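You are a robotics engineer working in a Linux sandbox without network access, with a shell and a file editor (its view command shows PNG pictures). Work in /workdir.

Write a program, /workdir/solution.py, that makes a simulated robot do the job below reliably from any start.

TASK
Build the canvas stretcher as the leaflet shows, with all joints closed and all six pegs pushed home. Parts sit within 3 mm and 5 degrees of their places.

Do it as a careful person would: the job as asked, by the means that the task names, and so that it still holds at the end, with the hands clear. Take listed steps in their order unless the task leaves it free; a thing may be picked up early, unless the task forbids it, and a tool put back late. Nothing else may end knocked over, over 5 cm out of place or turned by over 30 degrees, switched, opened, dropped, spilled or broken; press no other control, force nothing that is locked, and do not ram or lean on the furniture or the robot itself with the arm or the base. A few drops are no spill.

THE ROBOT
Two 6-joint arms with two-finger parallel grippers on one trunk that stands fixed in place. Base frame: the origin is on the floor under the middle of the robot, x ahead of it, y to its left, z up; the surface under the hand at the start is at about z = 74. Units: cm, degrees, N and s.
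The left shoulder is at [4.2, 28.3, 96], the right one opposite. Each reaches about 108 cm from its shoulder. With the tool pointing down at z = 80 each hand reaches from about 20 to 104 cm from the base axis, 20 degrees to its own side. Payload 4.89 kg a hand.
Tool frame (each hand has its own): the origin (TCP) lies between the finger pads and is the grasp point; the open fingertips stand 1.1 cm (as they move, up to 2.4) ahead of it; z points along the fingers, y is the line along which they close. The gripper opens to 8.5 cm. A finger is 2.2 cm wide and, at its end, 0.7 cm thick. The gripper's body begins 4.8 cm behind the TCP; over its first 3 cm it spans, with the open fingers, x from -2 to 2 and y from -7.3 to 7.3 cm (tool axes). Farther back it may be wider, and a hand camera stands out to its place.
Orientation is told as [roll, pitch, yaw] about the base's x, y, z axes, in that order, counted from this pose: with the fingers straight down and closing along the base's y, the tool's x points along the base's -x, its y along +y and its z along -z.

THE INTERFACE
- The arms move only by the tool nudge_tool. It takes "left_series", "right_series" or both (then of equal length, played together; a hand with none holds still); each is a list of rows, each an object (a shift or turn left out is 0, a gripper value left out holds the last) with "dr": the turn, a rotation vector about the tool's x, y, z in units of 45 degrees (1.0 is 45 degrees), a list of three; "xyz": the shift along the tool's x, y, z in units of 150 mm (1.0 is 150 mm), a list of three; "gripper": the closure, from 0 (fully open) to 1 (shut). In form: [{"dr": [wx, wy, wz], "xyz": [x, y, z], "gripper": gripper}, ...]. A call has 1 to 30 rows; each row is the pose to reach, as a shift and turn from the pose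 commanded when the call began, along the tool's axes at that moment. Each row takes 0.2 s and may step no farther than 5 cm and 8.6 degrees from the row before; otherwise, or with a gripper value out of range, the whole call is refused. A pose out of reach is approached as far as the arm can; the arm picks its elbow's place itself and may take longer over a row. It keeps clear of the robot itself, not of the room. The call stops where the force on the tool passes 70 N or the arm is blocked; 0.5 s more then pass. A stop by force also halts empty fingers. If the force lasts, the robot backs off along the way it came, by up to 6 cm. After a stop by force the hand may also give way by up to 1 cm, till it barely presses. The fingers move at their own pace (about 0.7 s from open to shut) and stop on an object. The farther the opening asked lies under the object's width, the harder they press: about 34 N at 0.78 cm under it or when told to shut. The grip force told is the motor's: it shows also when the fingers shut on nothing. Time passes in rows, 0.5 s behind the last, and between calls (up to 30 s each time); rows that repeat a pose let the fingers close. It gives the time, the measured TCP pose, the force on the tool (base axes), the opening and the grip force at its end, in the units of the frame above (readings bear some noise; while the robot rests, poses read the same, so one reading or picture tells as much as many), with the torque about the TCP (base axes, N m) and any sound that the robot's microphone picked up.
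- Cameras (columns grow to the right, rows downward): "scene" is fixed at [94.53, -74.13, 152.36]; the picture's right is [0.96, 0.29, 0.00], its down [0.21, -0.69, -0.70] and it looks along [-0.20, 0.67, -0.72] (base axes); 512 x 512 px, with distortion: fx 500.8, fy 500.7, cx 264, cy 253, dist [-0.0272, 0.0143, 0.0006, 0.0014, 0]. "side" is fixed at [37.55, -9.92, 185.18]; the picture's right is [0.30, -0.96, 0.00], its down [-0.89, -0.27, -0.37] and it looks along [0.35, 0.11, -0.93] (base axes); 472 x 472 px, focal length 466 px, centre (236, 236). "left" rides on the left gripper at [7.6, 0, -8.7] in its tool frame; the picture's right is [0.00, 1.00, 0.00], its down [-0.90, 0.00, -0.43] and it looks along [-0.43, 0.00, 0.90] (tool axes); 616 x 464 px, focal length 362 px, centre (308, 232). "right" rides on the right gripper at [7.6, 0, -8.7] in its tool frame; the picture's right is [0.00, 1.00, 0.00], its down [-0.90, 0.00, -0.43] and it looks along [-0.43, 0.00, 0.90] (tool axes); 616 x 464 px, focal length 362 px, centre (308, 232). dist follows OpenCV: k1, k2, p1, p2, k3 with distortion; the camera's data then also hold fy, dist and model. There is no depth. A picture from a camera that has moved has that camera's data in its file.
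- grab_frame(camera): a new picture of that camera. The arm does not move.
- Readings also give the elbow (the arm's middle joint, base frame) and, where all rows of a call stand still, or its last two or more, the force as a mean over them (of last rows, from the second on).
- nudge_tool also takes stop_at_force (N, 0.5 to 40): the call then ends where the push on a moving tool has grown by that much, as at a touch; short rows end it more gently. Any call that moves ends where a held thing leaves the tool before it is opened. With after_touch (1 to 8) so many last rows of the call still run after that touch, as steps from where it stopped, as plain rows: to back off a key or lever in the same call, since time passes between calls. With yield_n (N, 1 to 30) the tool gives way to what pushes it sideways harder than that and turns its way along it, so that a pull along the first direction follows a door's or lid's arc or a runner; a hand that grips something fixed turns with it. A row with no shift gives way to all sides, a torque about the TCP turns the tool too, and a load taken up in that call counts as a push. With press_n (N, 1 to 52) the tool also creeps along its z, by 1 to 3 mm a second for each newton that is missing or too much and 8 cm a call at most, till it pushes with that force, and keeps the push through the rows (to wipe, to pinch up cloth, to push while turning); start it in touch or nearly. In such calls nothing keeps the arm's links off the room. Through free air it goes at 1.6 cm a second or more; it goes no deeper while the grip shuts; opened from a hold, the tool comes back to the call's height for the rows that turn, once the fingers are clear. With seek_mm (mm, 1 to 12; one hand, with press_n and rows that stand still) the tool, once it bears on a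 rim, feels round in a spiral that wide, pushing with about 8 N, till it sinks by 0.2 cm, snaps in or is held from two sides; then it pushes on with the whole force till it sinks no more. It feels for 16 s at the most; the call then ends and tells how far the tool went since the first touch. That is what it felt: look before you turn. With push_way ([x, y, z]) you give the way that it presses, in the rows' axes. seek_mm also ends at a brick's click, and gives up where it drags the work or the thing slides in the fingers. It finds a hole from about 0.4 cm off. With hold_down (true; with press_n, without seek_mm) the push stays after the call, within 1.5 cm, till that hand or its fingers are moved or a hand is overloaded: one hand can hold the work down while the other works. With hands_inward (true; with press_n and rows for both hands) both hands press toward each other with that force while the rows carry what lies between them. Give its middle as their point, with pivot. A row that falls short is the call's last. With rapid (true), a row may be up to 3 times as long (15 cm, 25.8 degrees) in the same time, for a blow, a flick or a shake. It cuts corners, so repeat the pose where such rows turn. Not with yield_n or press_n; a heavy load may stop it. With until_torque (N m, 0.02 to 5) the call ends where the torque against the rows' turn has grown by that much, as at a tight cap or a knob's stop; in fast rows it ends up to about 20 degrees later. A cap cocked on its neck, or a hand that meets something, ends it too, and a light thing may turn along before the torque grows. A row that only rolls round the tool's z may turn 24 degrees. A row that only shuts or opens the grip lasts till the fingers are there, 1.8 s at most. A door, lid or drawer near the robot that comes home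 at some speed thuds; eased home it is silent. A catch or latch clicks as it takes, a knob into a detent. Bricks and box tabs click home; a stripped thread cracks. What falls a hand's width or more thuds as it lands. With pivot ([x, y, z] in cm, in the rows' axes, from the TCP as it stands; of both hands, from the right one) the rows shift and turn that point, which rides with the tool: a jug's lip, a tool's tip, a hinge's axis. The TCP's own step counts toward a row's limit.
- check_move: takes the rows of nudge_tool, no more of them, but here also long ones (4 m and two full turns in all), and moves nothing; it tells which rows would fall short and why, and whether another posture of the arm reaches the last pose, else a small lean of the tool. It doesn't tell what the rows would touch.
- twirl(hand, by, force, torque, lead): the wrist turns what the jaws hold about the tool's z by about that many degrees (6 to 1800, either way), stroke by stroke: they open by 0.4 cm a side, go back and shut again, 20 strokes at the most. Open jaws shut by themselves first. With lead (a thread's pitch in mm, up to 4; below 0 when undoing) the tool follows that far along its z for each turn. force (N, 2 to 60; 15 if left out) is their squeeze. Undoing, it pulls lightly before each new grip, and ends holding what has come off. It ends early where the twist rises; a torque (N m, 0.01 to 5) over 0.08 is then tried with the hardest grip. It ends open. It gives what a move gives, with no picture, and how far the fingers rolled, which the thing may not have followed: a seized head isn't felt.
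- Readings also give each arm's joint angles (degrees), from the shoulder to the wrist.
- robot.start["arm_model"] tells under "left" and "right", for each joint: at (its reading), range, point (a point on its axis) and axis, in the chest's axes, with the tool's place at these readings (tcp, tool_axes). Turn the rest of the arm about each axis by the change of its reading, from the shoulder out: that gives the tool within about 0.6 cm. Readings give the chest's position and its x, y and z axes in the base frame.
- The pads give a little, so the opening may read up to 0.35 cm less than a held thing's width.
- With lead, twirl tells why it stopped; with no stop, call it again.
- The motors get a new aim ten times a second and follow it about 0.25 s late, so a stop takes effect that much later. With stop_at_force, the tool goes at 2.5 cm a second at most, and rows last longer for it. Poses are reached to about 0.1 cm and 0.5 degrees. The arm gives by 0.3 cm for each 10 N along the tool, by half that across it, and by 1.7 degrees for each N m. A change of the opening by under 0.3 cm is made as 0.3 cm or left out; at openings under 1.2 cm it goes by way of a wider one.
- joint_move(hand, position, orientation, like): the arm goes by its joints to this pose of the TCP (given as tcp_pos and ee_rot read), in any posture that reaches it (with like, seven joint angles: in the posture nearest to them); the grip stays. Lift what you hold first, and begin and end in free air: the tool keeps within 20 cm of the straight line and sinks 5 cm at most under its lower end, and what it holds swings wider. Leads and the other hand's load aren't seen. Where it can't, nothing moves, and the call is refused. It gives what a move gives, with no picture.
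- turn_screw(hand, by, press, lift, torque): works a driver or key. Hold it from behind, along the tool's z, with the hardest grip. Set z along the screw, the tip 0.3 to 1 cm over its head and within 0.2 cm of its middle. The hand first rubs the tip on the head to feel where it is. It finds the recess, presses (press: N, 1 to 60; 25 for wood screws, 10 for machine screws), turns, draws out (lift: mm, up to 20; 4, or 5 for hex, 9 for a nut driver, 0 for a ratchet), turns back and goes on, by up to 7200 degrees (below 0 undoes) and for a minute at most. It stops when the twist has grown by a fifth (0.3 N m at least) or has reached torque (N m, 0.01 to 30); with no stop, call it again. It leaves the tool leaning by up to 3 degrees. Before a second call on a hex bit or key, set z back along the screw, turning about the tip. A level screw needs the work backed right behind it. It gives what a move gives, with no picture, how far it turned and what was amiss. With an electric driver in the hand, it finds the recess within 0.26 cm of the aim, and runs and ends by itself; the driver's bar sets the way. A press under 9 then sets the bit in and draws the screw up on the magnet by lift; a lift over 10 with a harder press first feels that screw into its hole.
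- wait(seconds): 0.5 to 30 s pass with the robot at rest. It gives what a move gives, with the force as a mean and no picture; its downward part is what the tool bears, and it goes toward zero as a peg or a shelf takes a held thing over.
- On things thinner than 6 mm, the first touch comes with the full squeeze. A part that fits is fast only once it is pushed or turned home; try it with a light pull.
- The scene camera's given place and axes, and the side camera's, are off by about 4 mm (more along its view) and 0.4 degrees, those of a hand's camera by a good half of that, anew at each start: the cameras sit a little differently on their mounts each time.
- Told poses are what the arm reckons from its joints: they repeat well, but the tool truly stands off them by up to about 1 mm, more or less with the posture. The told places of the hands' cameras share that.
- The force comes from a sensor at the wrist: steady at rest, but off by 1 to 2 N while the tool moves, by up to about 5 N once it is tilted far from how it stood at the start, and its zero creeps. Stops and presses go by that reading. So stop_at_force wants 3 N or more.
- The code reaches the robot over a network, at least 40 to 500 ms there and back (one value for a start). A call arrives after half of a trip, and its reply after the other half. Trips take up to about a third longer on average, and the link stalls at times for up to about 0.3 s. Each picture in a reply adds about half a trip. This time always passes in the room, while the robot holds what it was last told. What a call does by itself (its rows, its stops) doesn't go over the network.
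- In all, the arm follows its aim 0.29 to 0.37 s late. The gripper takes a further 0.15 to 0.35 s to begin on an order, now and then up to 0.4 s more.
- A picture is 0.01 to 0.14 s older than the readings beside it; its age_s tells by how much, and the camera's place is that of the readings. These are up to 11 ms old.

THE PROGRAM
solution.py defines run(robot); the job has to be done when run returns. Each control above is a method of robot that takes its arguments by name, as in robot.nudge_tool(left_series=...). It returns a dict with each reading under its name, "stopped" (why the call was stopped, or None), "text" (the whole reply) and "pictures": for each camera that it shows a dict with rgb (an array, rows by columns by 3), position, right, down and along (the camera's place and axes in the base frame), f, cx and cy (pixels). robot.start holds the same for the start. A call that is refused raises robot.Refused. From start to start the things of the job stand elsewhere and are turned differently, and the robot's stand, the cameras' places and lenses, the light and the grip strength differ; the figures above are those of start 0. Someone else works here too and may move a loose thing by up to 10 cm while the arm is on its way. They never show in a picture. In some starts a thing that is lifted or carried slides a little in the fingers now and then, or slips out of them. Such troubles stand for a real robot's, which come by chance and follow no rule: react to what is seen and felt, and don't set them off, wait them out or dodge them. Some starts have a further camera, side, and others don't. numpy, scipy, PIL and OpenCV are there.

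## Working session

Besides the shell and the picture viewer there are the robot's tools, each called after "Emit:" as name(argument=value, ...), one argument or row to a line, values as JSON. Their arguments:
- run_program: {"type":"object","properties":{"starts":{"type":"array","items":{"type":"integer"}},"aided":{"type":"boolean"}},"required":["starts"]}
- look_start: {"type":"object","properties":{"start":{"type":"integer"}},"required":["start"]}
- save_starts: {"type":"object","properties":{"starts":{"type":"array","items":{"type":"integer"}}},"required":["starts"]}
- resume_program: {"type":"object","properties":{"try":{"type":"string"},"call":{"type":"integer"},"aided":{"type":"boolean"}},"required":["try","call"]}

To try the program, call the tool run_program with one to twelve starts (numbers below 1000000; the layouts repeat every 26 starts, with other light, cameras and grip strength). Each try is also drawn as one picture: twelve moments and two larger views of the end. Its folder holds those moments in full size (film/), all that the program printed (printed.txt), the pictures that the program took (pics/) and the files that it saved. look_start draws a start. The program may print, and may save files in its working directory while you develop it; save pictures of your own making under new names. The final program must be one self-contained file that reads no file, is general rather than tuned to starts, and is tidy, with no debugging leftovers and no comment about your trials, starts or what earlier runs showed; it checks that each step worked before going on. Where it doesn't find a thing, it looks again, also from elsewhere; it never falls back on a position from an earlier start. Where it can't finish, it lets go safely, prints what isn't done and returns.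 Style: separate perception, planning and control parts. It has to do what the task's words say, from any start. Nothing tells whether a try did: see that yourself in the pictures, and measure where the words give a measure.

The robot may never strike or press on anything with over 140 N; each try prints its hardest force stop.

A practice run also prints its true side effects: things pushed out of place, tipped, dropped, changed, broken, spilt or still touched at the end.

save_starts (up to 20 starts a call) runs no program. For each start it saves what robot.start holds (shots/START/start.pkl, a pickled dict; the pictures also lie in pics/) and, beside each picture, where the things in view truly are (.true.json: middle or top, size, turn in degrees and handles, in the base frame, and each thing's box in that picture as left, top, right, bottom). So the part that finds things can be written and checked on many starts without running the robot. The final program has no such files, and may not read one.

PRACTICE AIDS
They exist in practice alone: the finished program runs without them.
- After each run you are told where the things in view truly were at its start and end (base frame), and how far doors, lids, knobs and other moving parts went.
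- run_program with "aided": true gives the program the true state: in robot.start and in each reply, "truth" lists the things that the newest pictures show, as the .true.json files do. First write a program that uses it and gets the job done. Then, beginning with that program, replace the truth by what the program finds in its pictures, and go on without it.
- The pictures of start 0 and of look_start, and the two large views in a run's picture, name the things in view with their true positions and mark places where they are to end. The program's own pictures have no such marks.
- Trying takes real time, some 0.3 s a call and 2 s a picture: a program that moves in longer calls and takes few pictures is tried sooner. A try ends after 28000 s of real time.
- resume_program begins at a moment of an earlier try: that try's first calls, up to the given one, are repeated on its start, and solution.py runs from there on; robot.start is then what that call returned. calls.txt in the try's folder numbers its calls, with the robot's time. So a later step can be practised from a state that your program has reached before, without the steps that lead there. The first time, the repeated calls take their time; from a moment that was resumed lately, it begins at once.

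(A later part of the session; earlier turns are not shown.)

```bash
cd /workdir; cat src/40_kinematics.py src/50_planner.py src/60_arm.py
```

```text
# ======================================================================================
# Planning: what the arms reach
# ======================================================================================

class Reach:
    """Kinematics of one arm: a turning base, two long links, and an offset wrist."""

    UPPER, FORE, SIDE, WRIST, TOOL = 42.5, 39.2, 13.4, 10.0, 24.2
    LONGEST, SHORTEST, MAX_ROLL = 81.2, 24.0, 170.0

    def __init__(self, base, side):
        self.base, self.side = np.array(base, float), side

    def _wrist(self, place, fingers):
        """The forward axis of the wrist, and the way from the base to the forearm's end."""
        wrist = place - self.TOOL * fingers - self.base
        radius = max(np.hypot(wrist[0], wrist[1]), self.SIDE + 1)
        across = level(heading(wrist) + self.side * np.degrees(np.arcsin(self.SIDE / radius)) + 90)
        forward = unit(np.cross(fingers, across))
        return forward, wrist - self.WRIST * forward + self.side * self.SIDE * across

    def roll(self, pose):
        """The angle of the last joint."""
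        forward, _ = self._wrist(pose[:3, 3], pose[:3, 2])
        front = -pose[:3, 0]
        return np.degrees(np.arctan2(np.cross(front, forward) @ pose[:3, 2], forward @ front))

    def with_roll(self, place, fingers, roll):
        """The tool pose at a place, with the fingers' direction and the last joint's angle."""
        forward, _ = self._wrist(place, fingers)
        x = -turn(fingers, -roll) @ forward
        return make_pose(place, np.c_[x, np.cross(fingers, x), fingers])

    def spare(self, pose):
        """How much stretch the arm has left at a pose; below zero where it falls short."""
        stretch = np.linalg.norm(self._wrist(pose[:3, 3], pose[:3, 2])[1])
        return min(self.LONGEST - stretch, stretch - self.SHORTEST)

    def reaches(self, *poses):
        return all(self.spare(p) >= 0 and abs(self.roll(p)) <= self.MAX_ROLL for p in poses)

    def between(self, start, goal, stride, swing):
        """Poses from start (left out) to goal on a straight line, never across the wrist's stop."""
        rolls = self.roll(start), self.roll(goal)
        distance, _ = difference(start, goal)
        lean = np.degrees(np.arccos(np.clip(start[:3, 2] @ goal[:3, 2], -1, 1)))
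        count = int(max(1, np.ceil(distance / stride), np.ceil((abs(rolls[1] - rolls[0]) + lean) / swing)))
        while True:
            poses = [self.with_roll(start[:3, 3] * (1 - t) + goal[:3, 3] * t,
                                    unit(start[:3, 2] * (1 - t) + goal[:3, 2] * t),
                                    rolls[0] * (1 - t) + rolls[1] * t)
                     for t in np.arange(1, count) / count] + [goal]
            if all(difference(a, b)[1] <= swing for a, b in zip([start] + poses, poses)):
                return poses
            count += 1 + count // 5


def tool_pose(place, yaw, tilt=0.0):
    """Fingers down at a yaw, then tilted about the closing line; above zero lifts the camera."""
    return make_pose(place, turn(UP, yaw) @ turn((0, 1, 0), tilt) @ TOOL_DOWN)


# ======================================================================================
# Planning: grasps, places and viewpoints
# ======================================================================================

Grasp = namedtuple("Grasp", "cost tool held opening width")
Transfer = namedtuple("Transfer", "arm thing grasp goal")

OPEN = 8.5
BUILDING_ZONE = 31.5


@functools.lru_cache(maxsize=None)
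def hand_points(opening):
    """Points on the fingers, the gripper's body and the camera, in the tool frame."""
    boxes = [((-half, half), (side * y0, side * y1), (z0, z1), step) for side in (-1, 1)
             for (half, y0, y1, z0, z1), step in zip(finger_boxes(opening), (0.4, 0.55, 0.8, 0.8, 1.3, 1.3))]
    boxes += [((-3.5, 3.5), (-3.5, 3.5), (-20, -10), 1.8), ((-5.3, -3), (-2.5, 2.5), (-12, -8.3), 1.3),
              ((5, 8.4), (-2.5, 2.5), (-10.4, -8.0), 1.2), ((6, 9.8), (-2.5, 2.5), (-12.5, -10.2), 1.3)]
    points = []
    for *spans, step in boxes:
        grids = [np.linspace(a, b, int(np.ceil(abs(b - a) / step)) + 1) for a, b in spans]
        box = np.stack(np.meshgrid(*grids, indexing="ij"), -1)
        skin = np.ones(box.shape[:3], bool)
        skin[1:-1, 1:-1, 1:-1] = False
        points.append(box[skin])
    return np.concatenate(points)


def body_points(shape):
    return np.r_[shape.corners, shape.edges[::2, 0]]


def room(points, things, enough=3.0):
    """The least distance from the points to the things, counted up to `enough`."""
    for thing in things if len(points) else ():
        if np.linalg.norm(points - thing.middle, axis=1).min() < np.abs(thing.shape.corners).max() + 3 + enough:
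            enough = min(enough, thing.distance(points).min())
    return enough


def by_fingertips(point, axes, width, corner=0.0):
    """The tool pose that brings the fingertips' middle, or a place `corner` along their x, to a point."""
    return make_pose(point - axes @ (corner, 0, tip_reach(width)), axes)


def bar_grasps(bar, offsets, rolls=(0, -11, 11, -17, 17)):
    """Grasps across a bar. With a roll, the closing fingers tip the bar onto one edge."""
    for offset, yaw, tilt, roll, height, opening in itertools.product(
            offsets, (0, 180), (0, -15, 15, -30, 30), rolls, (0.25, 0.6), (5.4, 4.4)):
        if roll and tilt:
            continue
        edge = make_pose((0, -np.sign(roll) * BAR_WIDTH / 2, -BAR_THICK / 2))
        rolled = bar.pose @ edge @ make_pose(axes=turn((1, 0, 0), roll)) @ inverse(edge)
        tips = np.array([offset, 0, height - BAR_THICK / 2 + 1.1 * abs(np.sin(np.radians(tilt)))])
        grip = by_fingertips(tips, tool_pose((0, 0, 0), yaw, tilt)[:3, :3], BAR_WIDTH)
        cost = 0.3 * abs(offset - offsets[0]) + abs(tilt) / 15 + 0.5 * abs(roll) + 4 * height + 1.2 * (opening < 5)
        yield Grasp(cost, rolled @ grip, inverse(grip), opening, BAR_WIDTH)


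def peg_grasp(peg, cost, point, axes, corner, width):
    tool = by_fingertips(point, axes, width, corner)
    return [Grasp(cost + extra, tool, inverse(tool) @ peg.pose, width + margin, width)
            for margin, extra in ((1.6, 0.0), (0.8, 1.5))]


def head_grasps(peg):
    """Grasps of a peg's head from its top, with the fingers ending short of the shank."""
    for yaw, tilt in itertools.product(range(0, 360, 15), (0, -12, 12, -24, 24, -36, 36)):
        axes = peg.pose[:3, :3] @ tool_pose((0, 0, 0), yaw, tilt)[:3, :3]
        sunk = 1.1 * (1 - abs(tilt) / 45) * np.tan(np.radians(abs(tilt)))
        corner = np.sign(axes[:, 0] @ -peg.pose[:3, 2]) * (1.1 - sunk / np.sin(np.radians(abs(tilt)))) if tilt else 0.0
        point = carry(peg.pose, (0, 0, PEG_LENGTH - PEG_HEAD + 0.22 + sunk))
        yield from peg_grasp(peg, abs(tilt) / 10, point, axes, corner, 2 * PEG_RADIUS)


def raising_grasps(peg):
    """Slanted grasps of a lying peg's head, from which a quarter turn stands it upright."""
    along = heading(-peg.pose[:3, 2])
    for yaw, tilt, cost in ((along + 180, 50, 0.0), (along + 180, 45, 0.5), (along, -42, 1.0)):
        axes = tool_pose((0, 0, 0), yaw, tilt)[:3, :3]
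        point = carry(peg.pose, (0, 0, PEG_LENGTH - 0.35)) - (PEG_RADIUS - 0.17) * UP
        yield from peg_grasp(peg, cost, point, axes, -1.1 * np.sign(axes[2, 0]), 2 * PEG_RADIUS)


def lifting_grasps(peg):
    """Grasps from above of a lying peg, across its head or from end to end."""
    along = heading(peg.pose[:3, 2])
    for yaw, tilt, corner in itertools.product((0, 180, 90, -90), (0, -15, 15, -30, 30), (0, -0.65, 0.65)):
        endwise = yaw % 180 != 0
        axes = tool_pose((0, 0, 0), along + yaw, tilt)[:3, :3]
        point = peg.middle if endwise else carry(peg.pose, (0, 0, PEG_LENGTH - PEG_HEAD / 2))
        point = point + (0.17 - PEG_RADIUS + 1.1 * abs(axes[2, 0]) + corner * axes[2, 0]) * UP
        if point[2] < peg.middle[2] - 0.2:
            yield from peg_grasp(peg, abs(tilt) / 10 + abs(corner) + 3 * endwise, point, axes, corner,
                                 PEG_LENGTH if endwise else 2 * PEG_RADIUS)


def shank_grasps(peg):
    """Grasps from above of a peg that stands on its head."""
    for yaw, tilt in itertools.product(range(0, 360, 15), (0, -20, 20)):
        axes = tool_pose((0, 0, 0), yaw, tilt)[:3, :3]
        point = carry(peg.pose, (0, 0, 1.35 - 1.1 * abs(axes[2, 0])))
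        yield from peg_grasp(peg, abs(tilt) / 10, point, axes, 0.0, 2 * SHANK_RADIUS)


def toppling_poses(point, yaw, cost):
    """A peg on the rim of its head, leaning so far toward a heading that it will lie down."""
    axis = -np.cos(np.radians(50)) * UP - np.sin(np.radians(50)) * level(yaw)
    pose = peg_pose(point + 0.86 * UP, axis)
    return [(cost, pose @ flat_pose(0, 0, 0, spin)) for spin in range(0, 360, 15)]


def rising_way(tool):
    """The way straight up, kept between the finger pads."""
    return unit(UP - tool[2, 1] * tool[:3, 1])


def tool_yaw(tool):
    return heading(tool[:3, 1]) - 90


def sighting(arm, point, distance, yaw, tilt=0.0, row=-8.0):
    """The tool pose whose camera has a point at a distance, `row` degrees below the picture's middle."""
    tool = tool_pose((0, 0, 0), yaw, tilt)
    spot = distance * np.array([0, np.sin(np.radians(row)), np.cos(np.radians(row))])
    return shifted(tool, point - carry(tool @ arm.mount.told, spot))


def within_reach(arm, tool):
    """The pose, drawn toward the shoulder as far as it takes to reach it, and how far that is."""
    inward = level(heading(arm.reach.base - tool[:3, 3]))
    for pull in range(0, 200):
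        if arm.reach.spare(shifted(tool, pull * inward)) > 0.5:
            return shifted(tool, pull * inward), pull
    return tool, np.inf


def calibration_poses(arm, point):
    """Views of one point under many wrist turns and from several distances."""
    poses = []
    for roll, distance, row in ((-90, 25, -20), (-140, 19, -8), (-45, 19, -8), (0, 17, 5),
                                (45, 19, -8), (140, 19, -8), (90, 25, -20), (0, 28, 10)):
        yaw = tool_yaw(arm.reach.with_roll(point, -UP, roll))
        poses.append(within_reach(arm, sighting(arm, point, distance, yaw, 0, row))[0])
    return [pose for pose in poses if arm.reach.reaches(pose)]


class Planner:
    """Chooses grasps, places and viewpoints that the arms reach without touching anything else."""

    def __init__(self, scene):
        self.scene = scene
        self.variety = 0.0
        self.dice = np.random.default_rng(0)

    def trespass(self, points):
        """How far points reach into the space kept for the leaflet, or beyond the board's end."""
        x, y, z = self.scene.on_site(points).T
        leaflet = np.minimum(x - 20.0 - 0.45 * (z - TABLE_Z), np.minimum(y + 2, 104 - z))
        return max(0.0, leaflet.max(), y.max() - 88)

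    def safe_height(self, *without):
        return 1.3 + max([RACK_Z + PEG_HEAD] + [carry(t.pose, t.shape.corners)[:, 2].max() for t in self.scene.things(*without)])

    def hand_cost(self, arm, tool, openings, *without):
        """What speaks against having the hand at a pose; inf where it cannot be there."""
        if not arm.reach.reaches(tool):
            return np.inf
        points = carry(tool, np.concatenate([hand_points(round(opening, 1)) for opening in openings]))
        low = points[points[:, 2] < TABLE_Z + 8]
        if len(low) and min(low[:, 2].min() - TABLE_Z, self.scene.board.distance(low).min()) < 0.1:
            return np.inf
        free = room(low, self.scene.things(*without), 1.0)
        if free < 0.14:
            return np.inf
        return (4 * (1 - free) + 3 * self.trespass(points) + max(0.0, 1.5 - arm.reach.spare(tool))
                + max(0.0, abs(arm.reach.roll(tool)) - 140) / 30)

    def usable(self, arm, thing, grasps, most=40):
        """The grasps that an arm can take, the best first."""
        found = []
        grasps = [grasp._replace(cost=grasp.cost + self.variety * self.dice.random()) for grasp in grasps]
        for grasp in sorted(grasps, key=lambda g: g.cost):
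            if len(found) >= most and grasp.cost > found[most - 1].cost:
                break
            cost = self.hand_cost(arm, grasp.tool, (grasp.opening, grasp.width), thing)
            if cost < np.inf and arm.reach.reaches(shifted(grasp.tool, 6 * UP)):
                cost += abs(arm.reach.roll(grasp.tool) - arm.reach.roll(arm.pose)) / 150
                found = sorted(found + [grasp._replace(cost=grasp.cost + cost)], key=lambda g: g.cost)
        return found

    def transfer(self, arm, thing, grasps, goals, sliding=False):
        """The best pair of a grasp and one of the (cost, pose) goals, or None."""
        best, lowest = None, np.inf
        grasps = self.usable(arm, thing, grasps, 120)
        for goal_cost, goal in sorted(goals, key=lambda goal: goal[0]):
            for grasp in grasps:
                if goal_cost + grasp.cost >= lowest:
                    break
                tool = goal @ inverse(grasp.held)
                if not arm.reach.reaches(shifted(tool, 6 * UP)):
                    continue
                turning = abs(arm.reach.roll(tool) - arm.reach.roll(grasp.tool))
                cost = goal_cost + grasp.cost + turning / 100
                cost += self.hand_cost(arm, tool, (grasp.opening, grasp.width), thing)
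                if sliding and cost < lowest:
                    way = arm.reach.between(grasp.tool, tool, 1.5, 10.0)
                    cost += max(self.hand_cost(arm, pose, (grasp.width,), thing) for pose in way)
                    cost += np.inf if turning > 120 else 0
                if cost < lowest:
                    best, lowest = Transfer(arm, thing, grasp, goal), cost
        return best

    def bar_places(self, bar, taker=None):
        """Free places for a bar as (cost, pose): where `taker` gets it, or out of the building zone."""
        places, others = [], self.scene.things(bar)
        for x, y, yaw in itertools.product(range(-12, 13, 3), range(8, 70, 2), (0, 45, 90, 135)):
            pose = self.scene.site @ flat_pose(x, y, BAR_Z, yaw)
            across, along, _ = self.scene.on_site(carry(pose, bar.shape.corners)).T
            if across.max() > 17 or across.min() < -20 or along.max() > 78:
                continue
            if taker is None and along.min() < BUILDING_ZONE + 1:
                continue
            if taker is not None and taker.reach.spare(tool_pose(pose[:3, 3] + 8 * UP, 0)) < 1.5:
                continue
            free = room(carry(pose, body_points(bar.shape)), others)
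            if free > 1.2:
                cost = 1.5 * (3 - free) + np.linalg.norm(pose[:3, 3] - bar.middle) / 20 + max(0.0, -across.min() - 15) / 3
                cost += y / 10 if taker is None else 0
                places += [(cost, pose), (cost, pose @ flat_pose(0, 0, 0, 180))]
        return places

    def peg_places(self, arm, peg):
        """Open places on the board as (cost, point), well within an arm's reach."""
        places, others = [], self.scene.things(peg)
        for x, y in itertools.product(range(-9, 10, 3), range(5, 68, 3)):
            point = carry(self.scene.site, (x, y, BOARD_Z))
            free = room(point[None] + UP, others, 6.0)
            if free > 2.8 and arm.reach.spare(tool_pose(point + 10 * UP, 0)) > 1:
                places.append((6 - free + abs(x) / 6 + np.linalg.norm(point - peg.middle) / 25, point))
        return sorted(places, key=lambda place: place[0])[:25]

    def viewpoint(self, arm, point, distance, yaw, row=-8.0, avoid=None):
        """The reachable pose nearest to the wanted sighting of a point, or None.

        With `avoid`, a camera place, the point is to be seen from quite another side.
        """
        options = []
        for turned, tilt, lower, farther in itertools.product(
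                range(-180, 180, 30), (0, -15, 15, -30, 30), (0, 10), (0, 5)):
            tool = sighting(arm, point, distance + farther, yaw + turned, tilt, row + lower)
            cost = abs(turned) / 60 + abs(tilt) / 8 + lower / 5 + farther / 4
            if avoid is not None:
                apart = unit(carry(tool, arm.mount.told[:3, 3]) - point) @ unit(avoid - point)
                cost += max(0.0, 35 - np.degrees(np.arccos(np.clip(apart, -1, 1)))) / 2
            options.append((cost, tool))
        best, lowest, floor = None, np.inf, self.safe_height()
        for cost, tool in sorted(options, key=lambda option: option[0]):
            if cost >= lowest:
                break
            points = carry(tool, hand_points(OPEN))
            if arm.reach.reaches(tool) and points[:, 2].min() > floor:
                cost += 3 * self.trespass(points)
                if cost < lowest:
                    best, lowest = tool, cost
        return best

    def survey_poses(self, builder, helper):
        """Views from high above that cover the board twice over, as (arm, pose)."""
        site, views = self.scene.site, []
        for y, way in ((-3, -90), (11, -90), (24, -90), (37, -90), (14, 90), (30, 90), (42, 90), (54, 90), (66, 90), (58, -90)):
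            point = carry(site, (0, y, BAR_Z)) + self.variety * self.dice.uniform(-1, 0, 3)
            yaw = heading(site[:3, 0]) + way
            options = [(arm, *within_reach(arm, sighting(arm, point, 35, yaw, 0, -12))) for arm in (builder, helper)]
            arm, pose, _ = min(options, key=lambda option: option[2] + 3 * (option[0] is helper))
            if arm.reach.reaches(pose):
                views.append((arm, pose))
        return sorted(views, key=lambda view: view[0] is builder)

    def resting_pose(self, arm):
        """A pose drawn back toward the shoulder, as far from the board's middle as the room allows."""
        poses = [arm.reach.with_roll(arm.reach.base + 44 * level(arm.first_heading + more) + 10 * UP, -UP, 0.0)
                 for more in arm.reach.side * np.arange(0, 26, 5)]
        roomy = [pose for pose in poses if -25 < self.scene.on_site(pose[:3, 3])[1] < 74]
        return (roomy or poses[:1])[-1]


# ======================================================================================
# Control: the arms
# ======================================================================================

class Trouble(Exception):
    """A step did not go as planned."""


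FAULTS = (Trouble, ValueError, ArithmeticError, RuntimeError, cv2.error)


class Station:
    """The robot's latest readings, and its cameras."""

    def __init__(self, robot):
        self.robot = robot
        self.readings = robot.start
        self.gains = {name: white_balance(p["rgb"]) for name, p in robot.start["pictures"].items()}
        self.arms = {name: Arm(self, name) for name in ("left", "right")}

    def picture(self, camera):
        return self.robot.grab_frame(camera=camera)["pictures"][camera]

    def fixed_view(self, camera):
        return View(self.picture(camera), self.gains[camera])


class Arm:
    """One arm: its readings, its moves and its camera."""

    def __init__(self, station, name):
        self.station, self.name = station, name
        start = station.robot.start
        base = np.add(start["chest position"], start["arm_model"][name]["point"][0])
        self.reach = Reach(base, 1 if name == "left" else -1)
        self.mount = Mount(inverse(self.pose) @ told_camera_pose(start["pictures"][name]))
        self.first_heading = heading(self.pose[:3, 3] - base)
        self.aim = self.pose

    def _reading(self, key):
        return self.station.readings[f"{self.name}_{key}"]

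    @property
    def pose(self):
        axes = Rotation.from_euler("xyz", self._reading("ee_rot"), degrees=True).as_matrix()
        return make_pose(self._reading("tcp_pos"), axes @ TOOL_DOWN)

    @property
    def force(self):
        return np.array(self._reading("force"), float)

    @property
    def opening(self):
        return float(self._reading("width"))

    def view(self, picture=None):
        picture = picture or self.station.picture(self.name)
        return View(picture, self.station.gains[self.name], self.mount, self.pose, self.opening)

    def _play(self, poses, opening=None, **options):
        """Sends one call of rows. Returns whether a force or a limit ended it early."""
        rows = []
        for pose in poses:
            twist = to_twist(inverse(self.aim) @ pose)
            rows.append({"xyz": (twist[:3] / 15).tolist(), "dr": (twist[3:] / 45).tolist()})
            if opening is not None:
                rows[-1]["gripper"] = float(np.clip(1 - opening / OPEN, 0, 1))
        robot = self.station.robot
        try:
            reply = robot.nudge_tool(**{f"{self.name}_series": rows}, **options)
        except robot.Refused as refusal:
            raise Trouble(f"a move of the {self.name} arm was refused: {refusal}") from refusal
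        self.station.readings = reply
        ended = bool(reply["stopped"]) or "as far as the arm can" in reply["text"]
        self.aim = self.pose if ended else poses[-1]
        if "left the tool" in (reply["stopped"] or ""):
            raise Trouble(f"the {self.name} hand lost what it held")
        return ended

    def follow(self, poses, opening=None, **options):
        """Plays any number of rows; returns whether they ended early."""
        return any(self._play(poses[i:i + 30], opening, **options) for i in range(0, len(poses), 30))

    def move(self, *goals, opening=None, stride=4.0, swing=8.0):
        """Goes through free air by way of the goals."""
        poses, last = [], self.aim
        for goal in goals:
            poses += self.reach.between(last, goal, stride, swing)
            last = goal
        if self.follow(poses + [last], opening):
            raise Trouble(f"the {self.name} arm was stopped on its way: {self.station.readings['stopped']}")
        self.aim = self.pose

    def settle(self, goal, point=(0, 0, 0), within=0.03):
        """Goes to a pose and corrects until a point that rides with the tool is where it should be."""
        for _ in range(4):
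            miss = np.linalg.norm(carry(self.pose, point) - carry(goal, point))
            if miss < within and difference(self.pose, goal)[1] < 0.25:
                break
            self.aim = self.pose
            self.move(goal, stride=2.0)

    def feel(self, goal, force, stride=0.3):
        """Goes slowly toward a goal; returns whether it met something on the way."""
        return self.follow(self.reach.between(self.aim, goal, stride, 10 * stride) + [goal], stop_at_force=force)

    def press(self, force):
        """Pushes straight down with a force; returns the pose that it came to."""
        self._play([self.aim] * 10, press_n=force, push_way=(-UP @ self.aim[:3, :3]).tolist())
        self.aim = self.pose
        return self.pose

    def grip(self, opening):
        self._play([self.aim] * 5, opening)
```

```bash
cd /workdir; cat src/70_worker.py
```

```text
# ======================================================================================
# Control: looking, taking and putting down
# ======================================================================================

class Worker:
    """Uses one arm at a time to look at things and to move them."""

    def __init__(self, robot):
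        self.station = Station(robot)
        self.scene = self.planner = self.builder = self.helper = None
        self.active = None
        self.resting = set()
        self.load = self.held = None

    @property
    def arms(self):
        return [arm for arm in (self.builder, self.helper) if arm.mount.calibrated]

    # ---- moving through free air

    def travel(self, arm, *goals, opening=None):
        """Goes up until hand and load are above everything, then to the goals, keeping above it."""
        self.take_turn(arm)
        self._fly(arm, goals, opening)

    def _fly(self, arm, goals, opening=None):
        body = np.r_[hand_points(0.0), hand_points(OPEN)]
        floor, stride, swing = TABLE_Z + 7, 4.0, 8.0
        if self.scene is not None:
            floor = self.planner.safe_height()
        if self.load is not None:
            thing = self.load.thing
            body = np.r_[hand_points(round(self.load.grasp.width, 1)), carry(self.held, thing.shape.corners)]
            floor, stride, swing = self.planner.safe_height(thing) + 0.7 * (thing.shape is not PEG), 2.5, 6.0

        def raised(pose):
            return shifted(pose, max(0.0, floor - carry(pose, body)[:, 2].min()) * UP)

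        if raised(arm.aim)[2, 3] > arm.aim[2, 3] + 0.5:
            arm.move(raised(arm.aim), stride=1.5)
        way = [arm.aim]
        for goal in goals:
            way += [raised(pose) for pose in arm.reach.between(way[-1], raised(goal), stride, swing)]
        if goals:
            arm.move(*way[1:], opening=opening, stride=4.8, swing=8.4)

    def take_turn(self, arm):
        """Makes an arm the working one, after drawing the other back."""
        for other in self.station.arms.values():
            if other is not arm and self.scene is not None:
                self.rest(other)
        self.resting.discard(arm)
        self.active = arm

    def rest(self, arm):
        if arm not in self.resting:
            self.active = arm
            self._fly(arm, [shifted(arm.aim, max(0.0, 90 - arm.aim[2, 3]) * UP), self.planner.resting_pose(arm)])
            self.resting.add(arm)

    # ---- looking

    def set_up(self):
        """Finds the rack, picks the arm that builds there, and measures its camera."""
        for rack in self._rack_candidates():
            arms = sorted(self.station.arms.values(), key=lambda arm: np.linalg.norm(arm.reach.base - rack.middle))
            arm = arms[0]
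            yaw = tool_yaw(arm.reach.with_roll(rack.middle, -UP, 0.0))
            self.travel(arm, within_reach(arm, sighting(arm, rack.middle, 34, yaw))[0], opening=OPEN)
            view = arm.view()
            score, rack = find_rack(view)
            if score > 0.2:
                rack = fit_thing(rack, [view], reaches=COARSE)[0]
                self.builder, self.helper = arms
                self.scene = Scene(Thing(RACK, toward_board(rack, view)))
                self.planner = Planner(self.scene)
                if self.calibrate(arm, self.scene.rack):
                    return
                self.scene = self.planner = None
        raise Trouble("the peg rack was not found")

    def _rack_candidates(self):
        """Likely places of the rack: first from the start's pictures, then from a sweep of each hand."""
        station = self.station
        pictures = station.robot.start["pictures"]
        views = [View(pictures[name], station.gains[name]) for name in pictures if name not in station.arms]
        views += [arm.view(pictures[name]) for name, arm in station.arms.items()]
        doubtful = []
        for view in views:
            score, rack = find_rack(view)
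            if score > 0.4:
                yield rack
            elif score > 0.15:
                doubtful.append((score, rack))
        yield from (rack for _, rack in sorted(doubtful, key=lambda pair: -pair[0]))
        for arm in station.arms.values():
            for more in (0, -15, 15):
                place = arm.reach.base + 66 * level(arm.first_heading + more) + 14 * UP
                self.travel(arm, arm.reach.with_roll(place, -UP, 0.0), opening=OPEN)
                score, rack = find_rack(arm.view())
                if score > 0.15:
                    yield rack

    def calibrate(self, arm, target):
        views = []
        for pose in calibration_poses(arm, target.middle):
            self.travel(arm, pose, opening=OPEN)
            views.append(arm.view())
        fitted, share = calibrate_mount(arm.mount, views, target, self.scene.things(target))
        arm.mount.calibrated = share > 0.65
        if arm.mount.calibrated:
            target.pose = laid_flat(fitted, RACK_Z).pose if target.shape is RACK else fitted.pose
        else:
            arm.mount.correction = np.eye(4)
        return arm.mount.calibrated

    def survey(self):
        """Looks over the whole board and finds every part anew."""
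        scene, views = self.scene, {self.builder: [], self.helper: []}
        for arm, pose in self.planner.survey_poses(self.builder, self.helper):
            self.travel(arm, pose, opening=OPEN)
            views[arm].append(arm.view())
        every = views[self.builder] + views[self.helper]
        scene.rack.pose = track_rack(scene.rack, views[self.builder], scene.things(scene.rack)).pose
        found = find_bars(every, scene.board)
        if min(score for score, _ in found) < 0.5:
            raise Trouble("not all five bars were found")
        scene.bars = [bar for _, bar in found]
        scene.pegs = [peg for _, peg in find_pegs(every, scene.board, [scene.board] + scene.solids())]
        if views[self.helper] and not self.helper.mount.calibrated:
            targets = sorted(scene.bars, key=lambda bar: abs(scene.on_site(bar.middle)[0]) / 4
                             - min(8.0, self.helper.reach.spare(tool_pose(bar.middle + 12 * UP, 0))))
            any(self.calibrate(self.helper, bar) for bar in targets[:2])
        for bar in scene.bars:
            fits = [fit_bar(bar, near, scene.things(bar), COARSE) for arm in views
                    if (near := [view for view in views[arm] if 0 < view.depth(bar.middle) < 50])]
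            if fits:
                bar.pose = max(fits, key=lambda fit: fit[1] * fit[2])[0].pose
                scene.centre_shorts()
        scene.pegs = [peg for _, peg in find_pegs(every, scene.board, [scene.board] + scene.solids())]

    def look(self, arm, point, distance, yaw, row=-8.0, avoid=None):
        pose = self.planner.viewpoint(arm, point, distance, yaw, row, avoid)
        if pose is None:
            raise Trouble(f"the {arm.name} hand cannot get a view of {np.round(point, 1)}")
        self.travel(arm, pose, opening=OPEN)
        return arm.view()

    def expect(self, *views):
        if not all(self.scene.agrees_with(view) for view in views):
            raise Trouble("things are not where they were")

    def refit(self, views, *things, reaches=(0.8, 0.4, 0.2, 0.1), spread=ON_LEVEL):
        """Updates things that lie flat from new views."""
        for thing in things:
            start = laid_flat(thing, RACK_Z if thing.shape is RACK else BAR_Z)
            fitted, share, hits = fit_thing(start, views, self.scene.things(thing), spread, reaches)
            if share < 0.5 or hits < 12:
                raise Trouble(f"a {thing.shape.name} is not seen where it should be")
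            thing.pose = fitted.pose
            self.scene.centre_shorts()

    def inspect(self, arm, thing, yaw):
        """Takes a close look at a bar or a peg and updates its pose."""
        scene = self.scene
        if thing.shape is PEG:
            views = [self.look(arm, thing.middle, 18, yaw, 5)]
            if not any(scene.peg_in(hole) is thing for hole in scene.rack.holes):
                views.append(self.look(arm, thing.middle, 18, yaw, 5, views[0].pose[:3, 3]))
            _, guess = match_peg(thing.head, views, [scene.board] + scene.solids(), [p for p in scene.pegs if p is not thing])
            fitted, share, _ = fit_peg(guess, views, scene.things(thing)) if guess else (None, 0.0, 0)
        else:
            distance = 27 if thing.shape is LONG else 23
            views = [self.look(arm, thing.middle, distance, yaw, -3)]
            fitted, share, _ = fit_bar(thing, views, scene.things(thing), COARSE)
            if share < 0.75 or not is_flat(fitted):
                views.append(self.look(arm, thing.middle, distance, yaw, -3, views[0].pose[:3, 3]))
                fitted, share, _ = fit_bar(thing, views, scene.things(thing), COARSE)
        if share < 0.5:
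            raise Trouble(f"a {thing.shape.name} is not seen where it should be")
        thing.pose = fitted.pose
        self.expect(views[-1])

    # ---- taking and putting down

    def take(self, transfer):
        """Closes the hand on a thing where it lies."""
        arm, thing, grasp, _ = transfer
        above = shifted(grasp.tool, 2.5 * rising_way(grasp.tool))
        self.travel(arm, above, opening=grasp.opening)
        arm.settle(shifted(above, (arm.aim[2, 3] - above[2, 3]) * UP), (0, 0, 2), 0.08)
        if arm.feel(above, 8, 0.5) or arm.feel(grasp.tool, 8):
            raise Trouble(f"the fingers met something on their way to a {thing.shape.name}")
        arm.settle(grasp.tool, (0, 0, 2), 0.06)
        arm.grip(max(0.0, grasp.width - 1.2))
        if not -0.45 < arm.opening - grasp.width < 0.2:
            raise Trouble(f"the grip on a {thing.shape.name} failed")
        self.load, self.held = transfer, grasp.held

    def lift_to(self, goal):
        """Carries the load to above a pose, turning a bar where it has room to turn."""
        arm, tool = self.load.arm, goal @ inverse(self.held)
        if self.load.thing.shape is PEG:
            return self.travel(arm, tool)
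        start, site = arm.aim, self.scene.site
        body = carry(self.held, self.load.thing.shape.corners)

        def inward(pose):
            return shifted(pose, -max(0.0, self.scene.on_site(pose[:3, 3])[0]) * site[:3, 0])

        def cost(way):
            poses = [p for a, b in zip([start] + way, way) for p in arm.reach.between(a, b, 5.0, 15.0)]
            return max(self.planner.trespass(carry(shifted(p, 4 * UP), body)) for p in poses) + 0.01 * len(poses)

        self.travel(arm, *min(([tool], [inward(start), inward(tool), tool]), key=cost))

    def put_down(self, goal):
        """Carries the load to a pose, lowers it until it is borne, and lets go."""
        self.lift_to(goal)
        arm, tool = self.load.arm, goal @ inverse(self.held)
        arm.settle(shifted(tool, (arm.aim[2, 3] - tool[2, 3]) * UP), self.held[:3, 3], 0.1)
        arm.feel(tool, 10)
        early = arm.pose[2, 3] - tool[2, 3]
        self.release()
        if early > 1.0:
            raise Trouble("the load met something before it was down")

    def release(self):
        arm, thing, grasp, _ = self.load
        thing.pose = arm.pose @ self.held
        if thing.shape is not PEG:
            thing.pose = laid_flat(thing, BAR_Z).pose
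        self.load = None
        arm.grip(grasp.opening)
        arm.move(shifted(arm.aim, 2.5 * rising_way(arm.aim)), stride=0.8)

    def relocate(self, thing, plan):
        """Moves a thing as `plan()` says, which is asked again after a close look. False if it has no way."""
        transfer = plan()
        if transfer is None:
            return False
        self.inspect(transfer.arm, thing, tool_yaw(transfer.grasp.tool))
        transfer = plan()
        if transfer is None:
            raise Trouble(f"a {thing.shape.name} cannot be taken as it lies")
        self.take(transfer)
        self.put_down(transfer.goal)
        return True

    def recover(self):
        """After trouble: puts down whatever is still in the hand, lets go, and lifts the hand clear."""
        arm = self.active
        if arm is None:
            return
        with contextlib.suppress(*FAULTS):
            arm.grip(None)
            if self.load is not None and abs(arm.opening - self.load.grasp.width) < 0.6:
                self._set_back()
        self.load = None
        with contextlib.suppress(*FAULTS):
            arm.grip(min(OPEN, arm.opening + 1.0))
            self._fly(arm, [])

    def _set_back(self):
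        """Returns a lifted load to where it was taken from."""
        arm, thing, grasp, _ = self.load
        if carry(arm.pose @ self.held, thing.shape.corners)[:, 2].min() > BOARD_Z + 0.5:
            self.put_down(grasp.tool @ grasp.held)

    def withdraw(self):
        for arm in self.station.arms.values() if self.planner is not None else ():
            with contextlib.suppress(*FAULTS):
                self.rest(arm)
```

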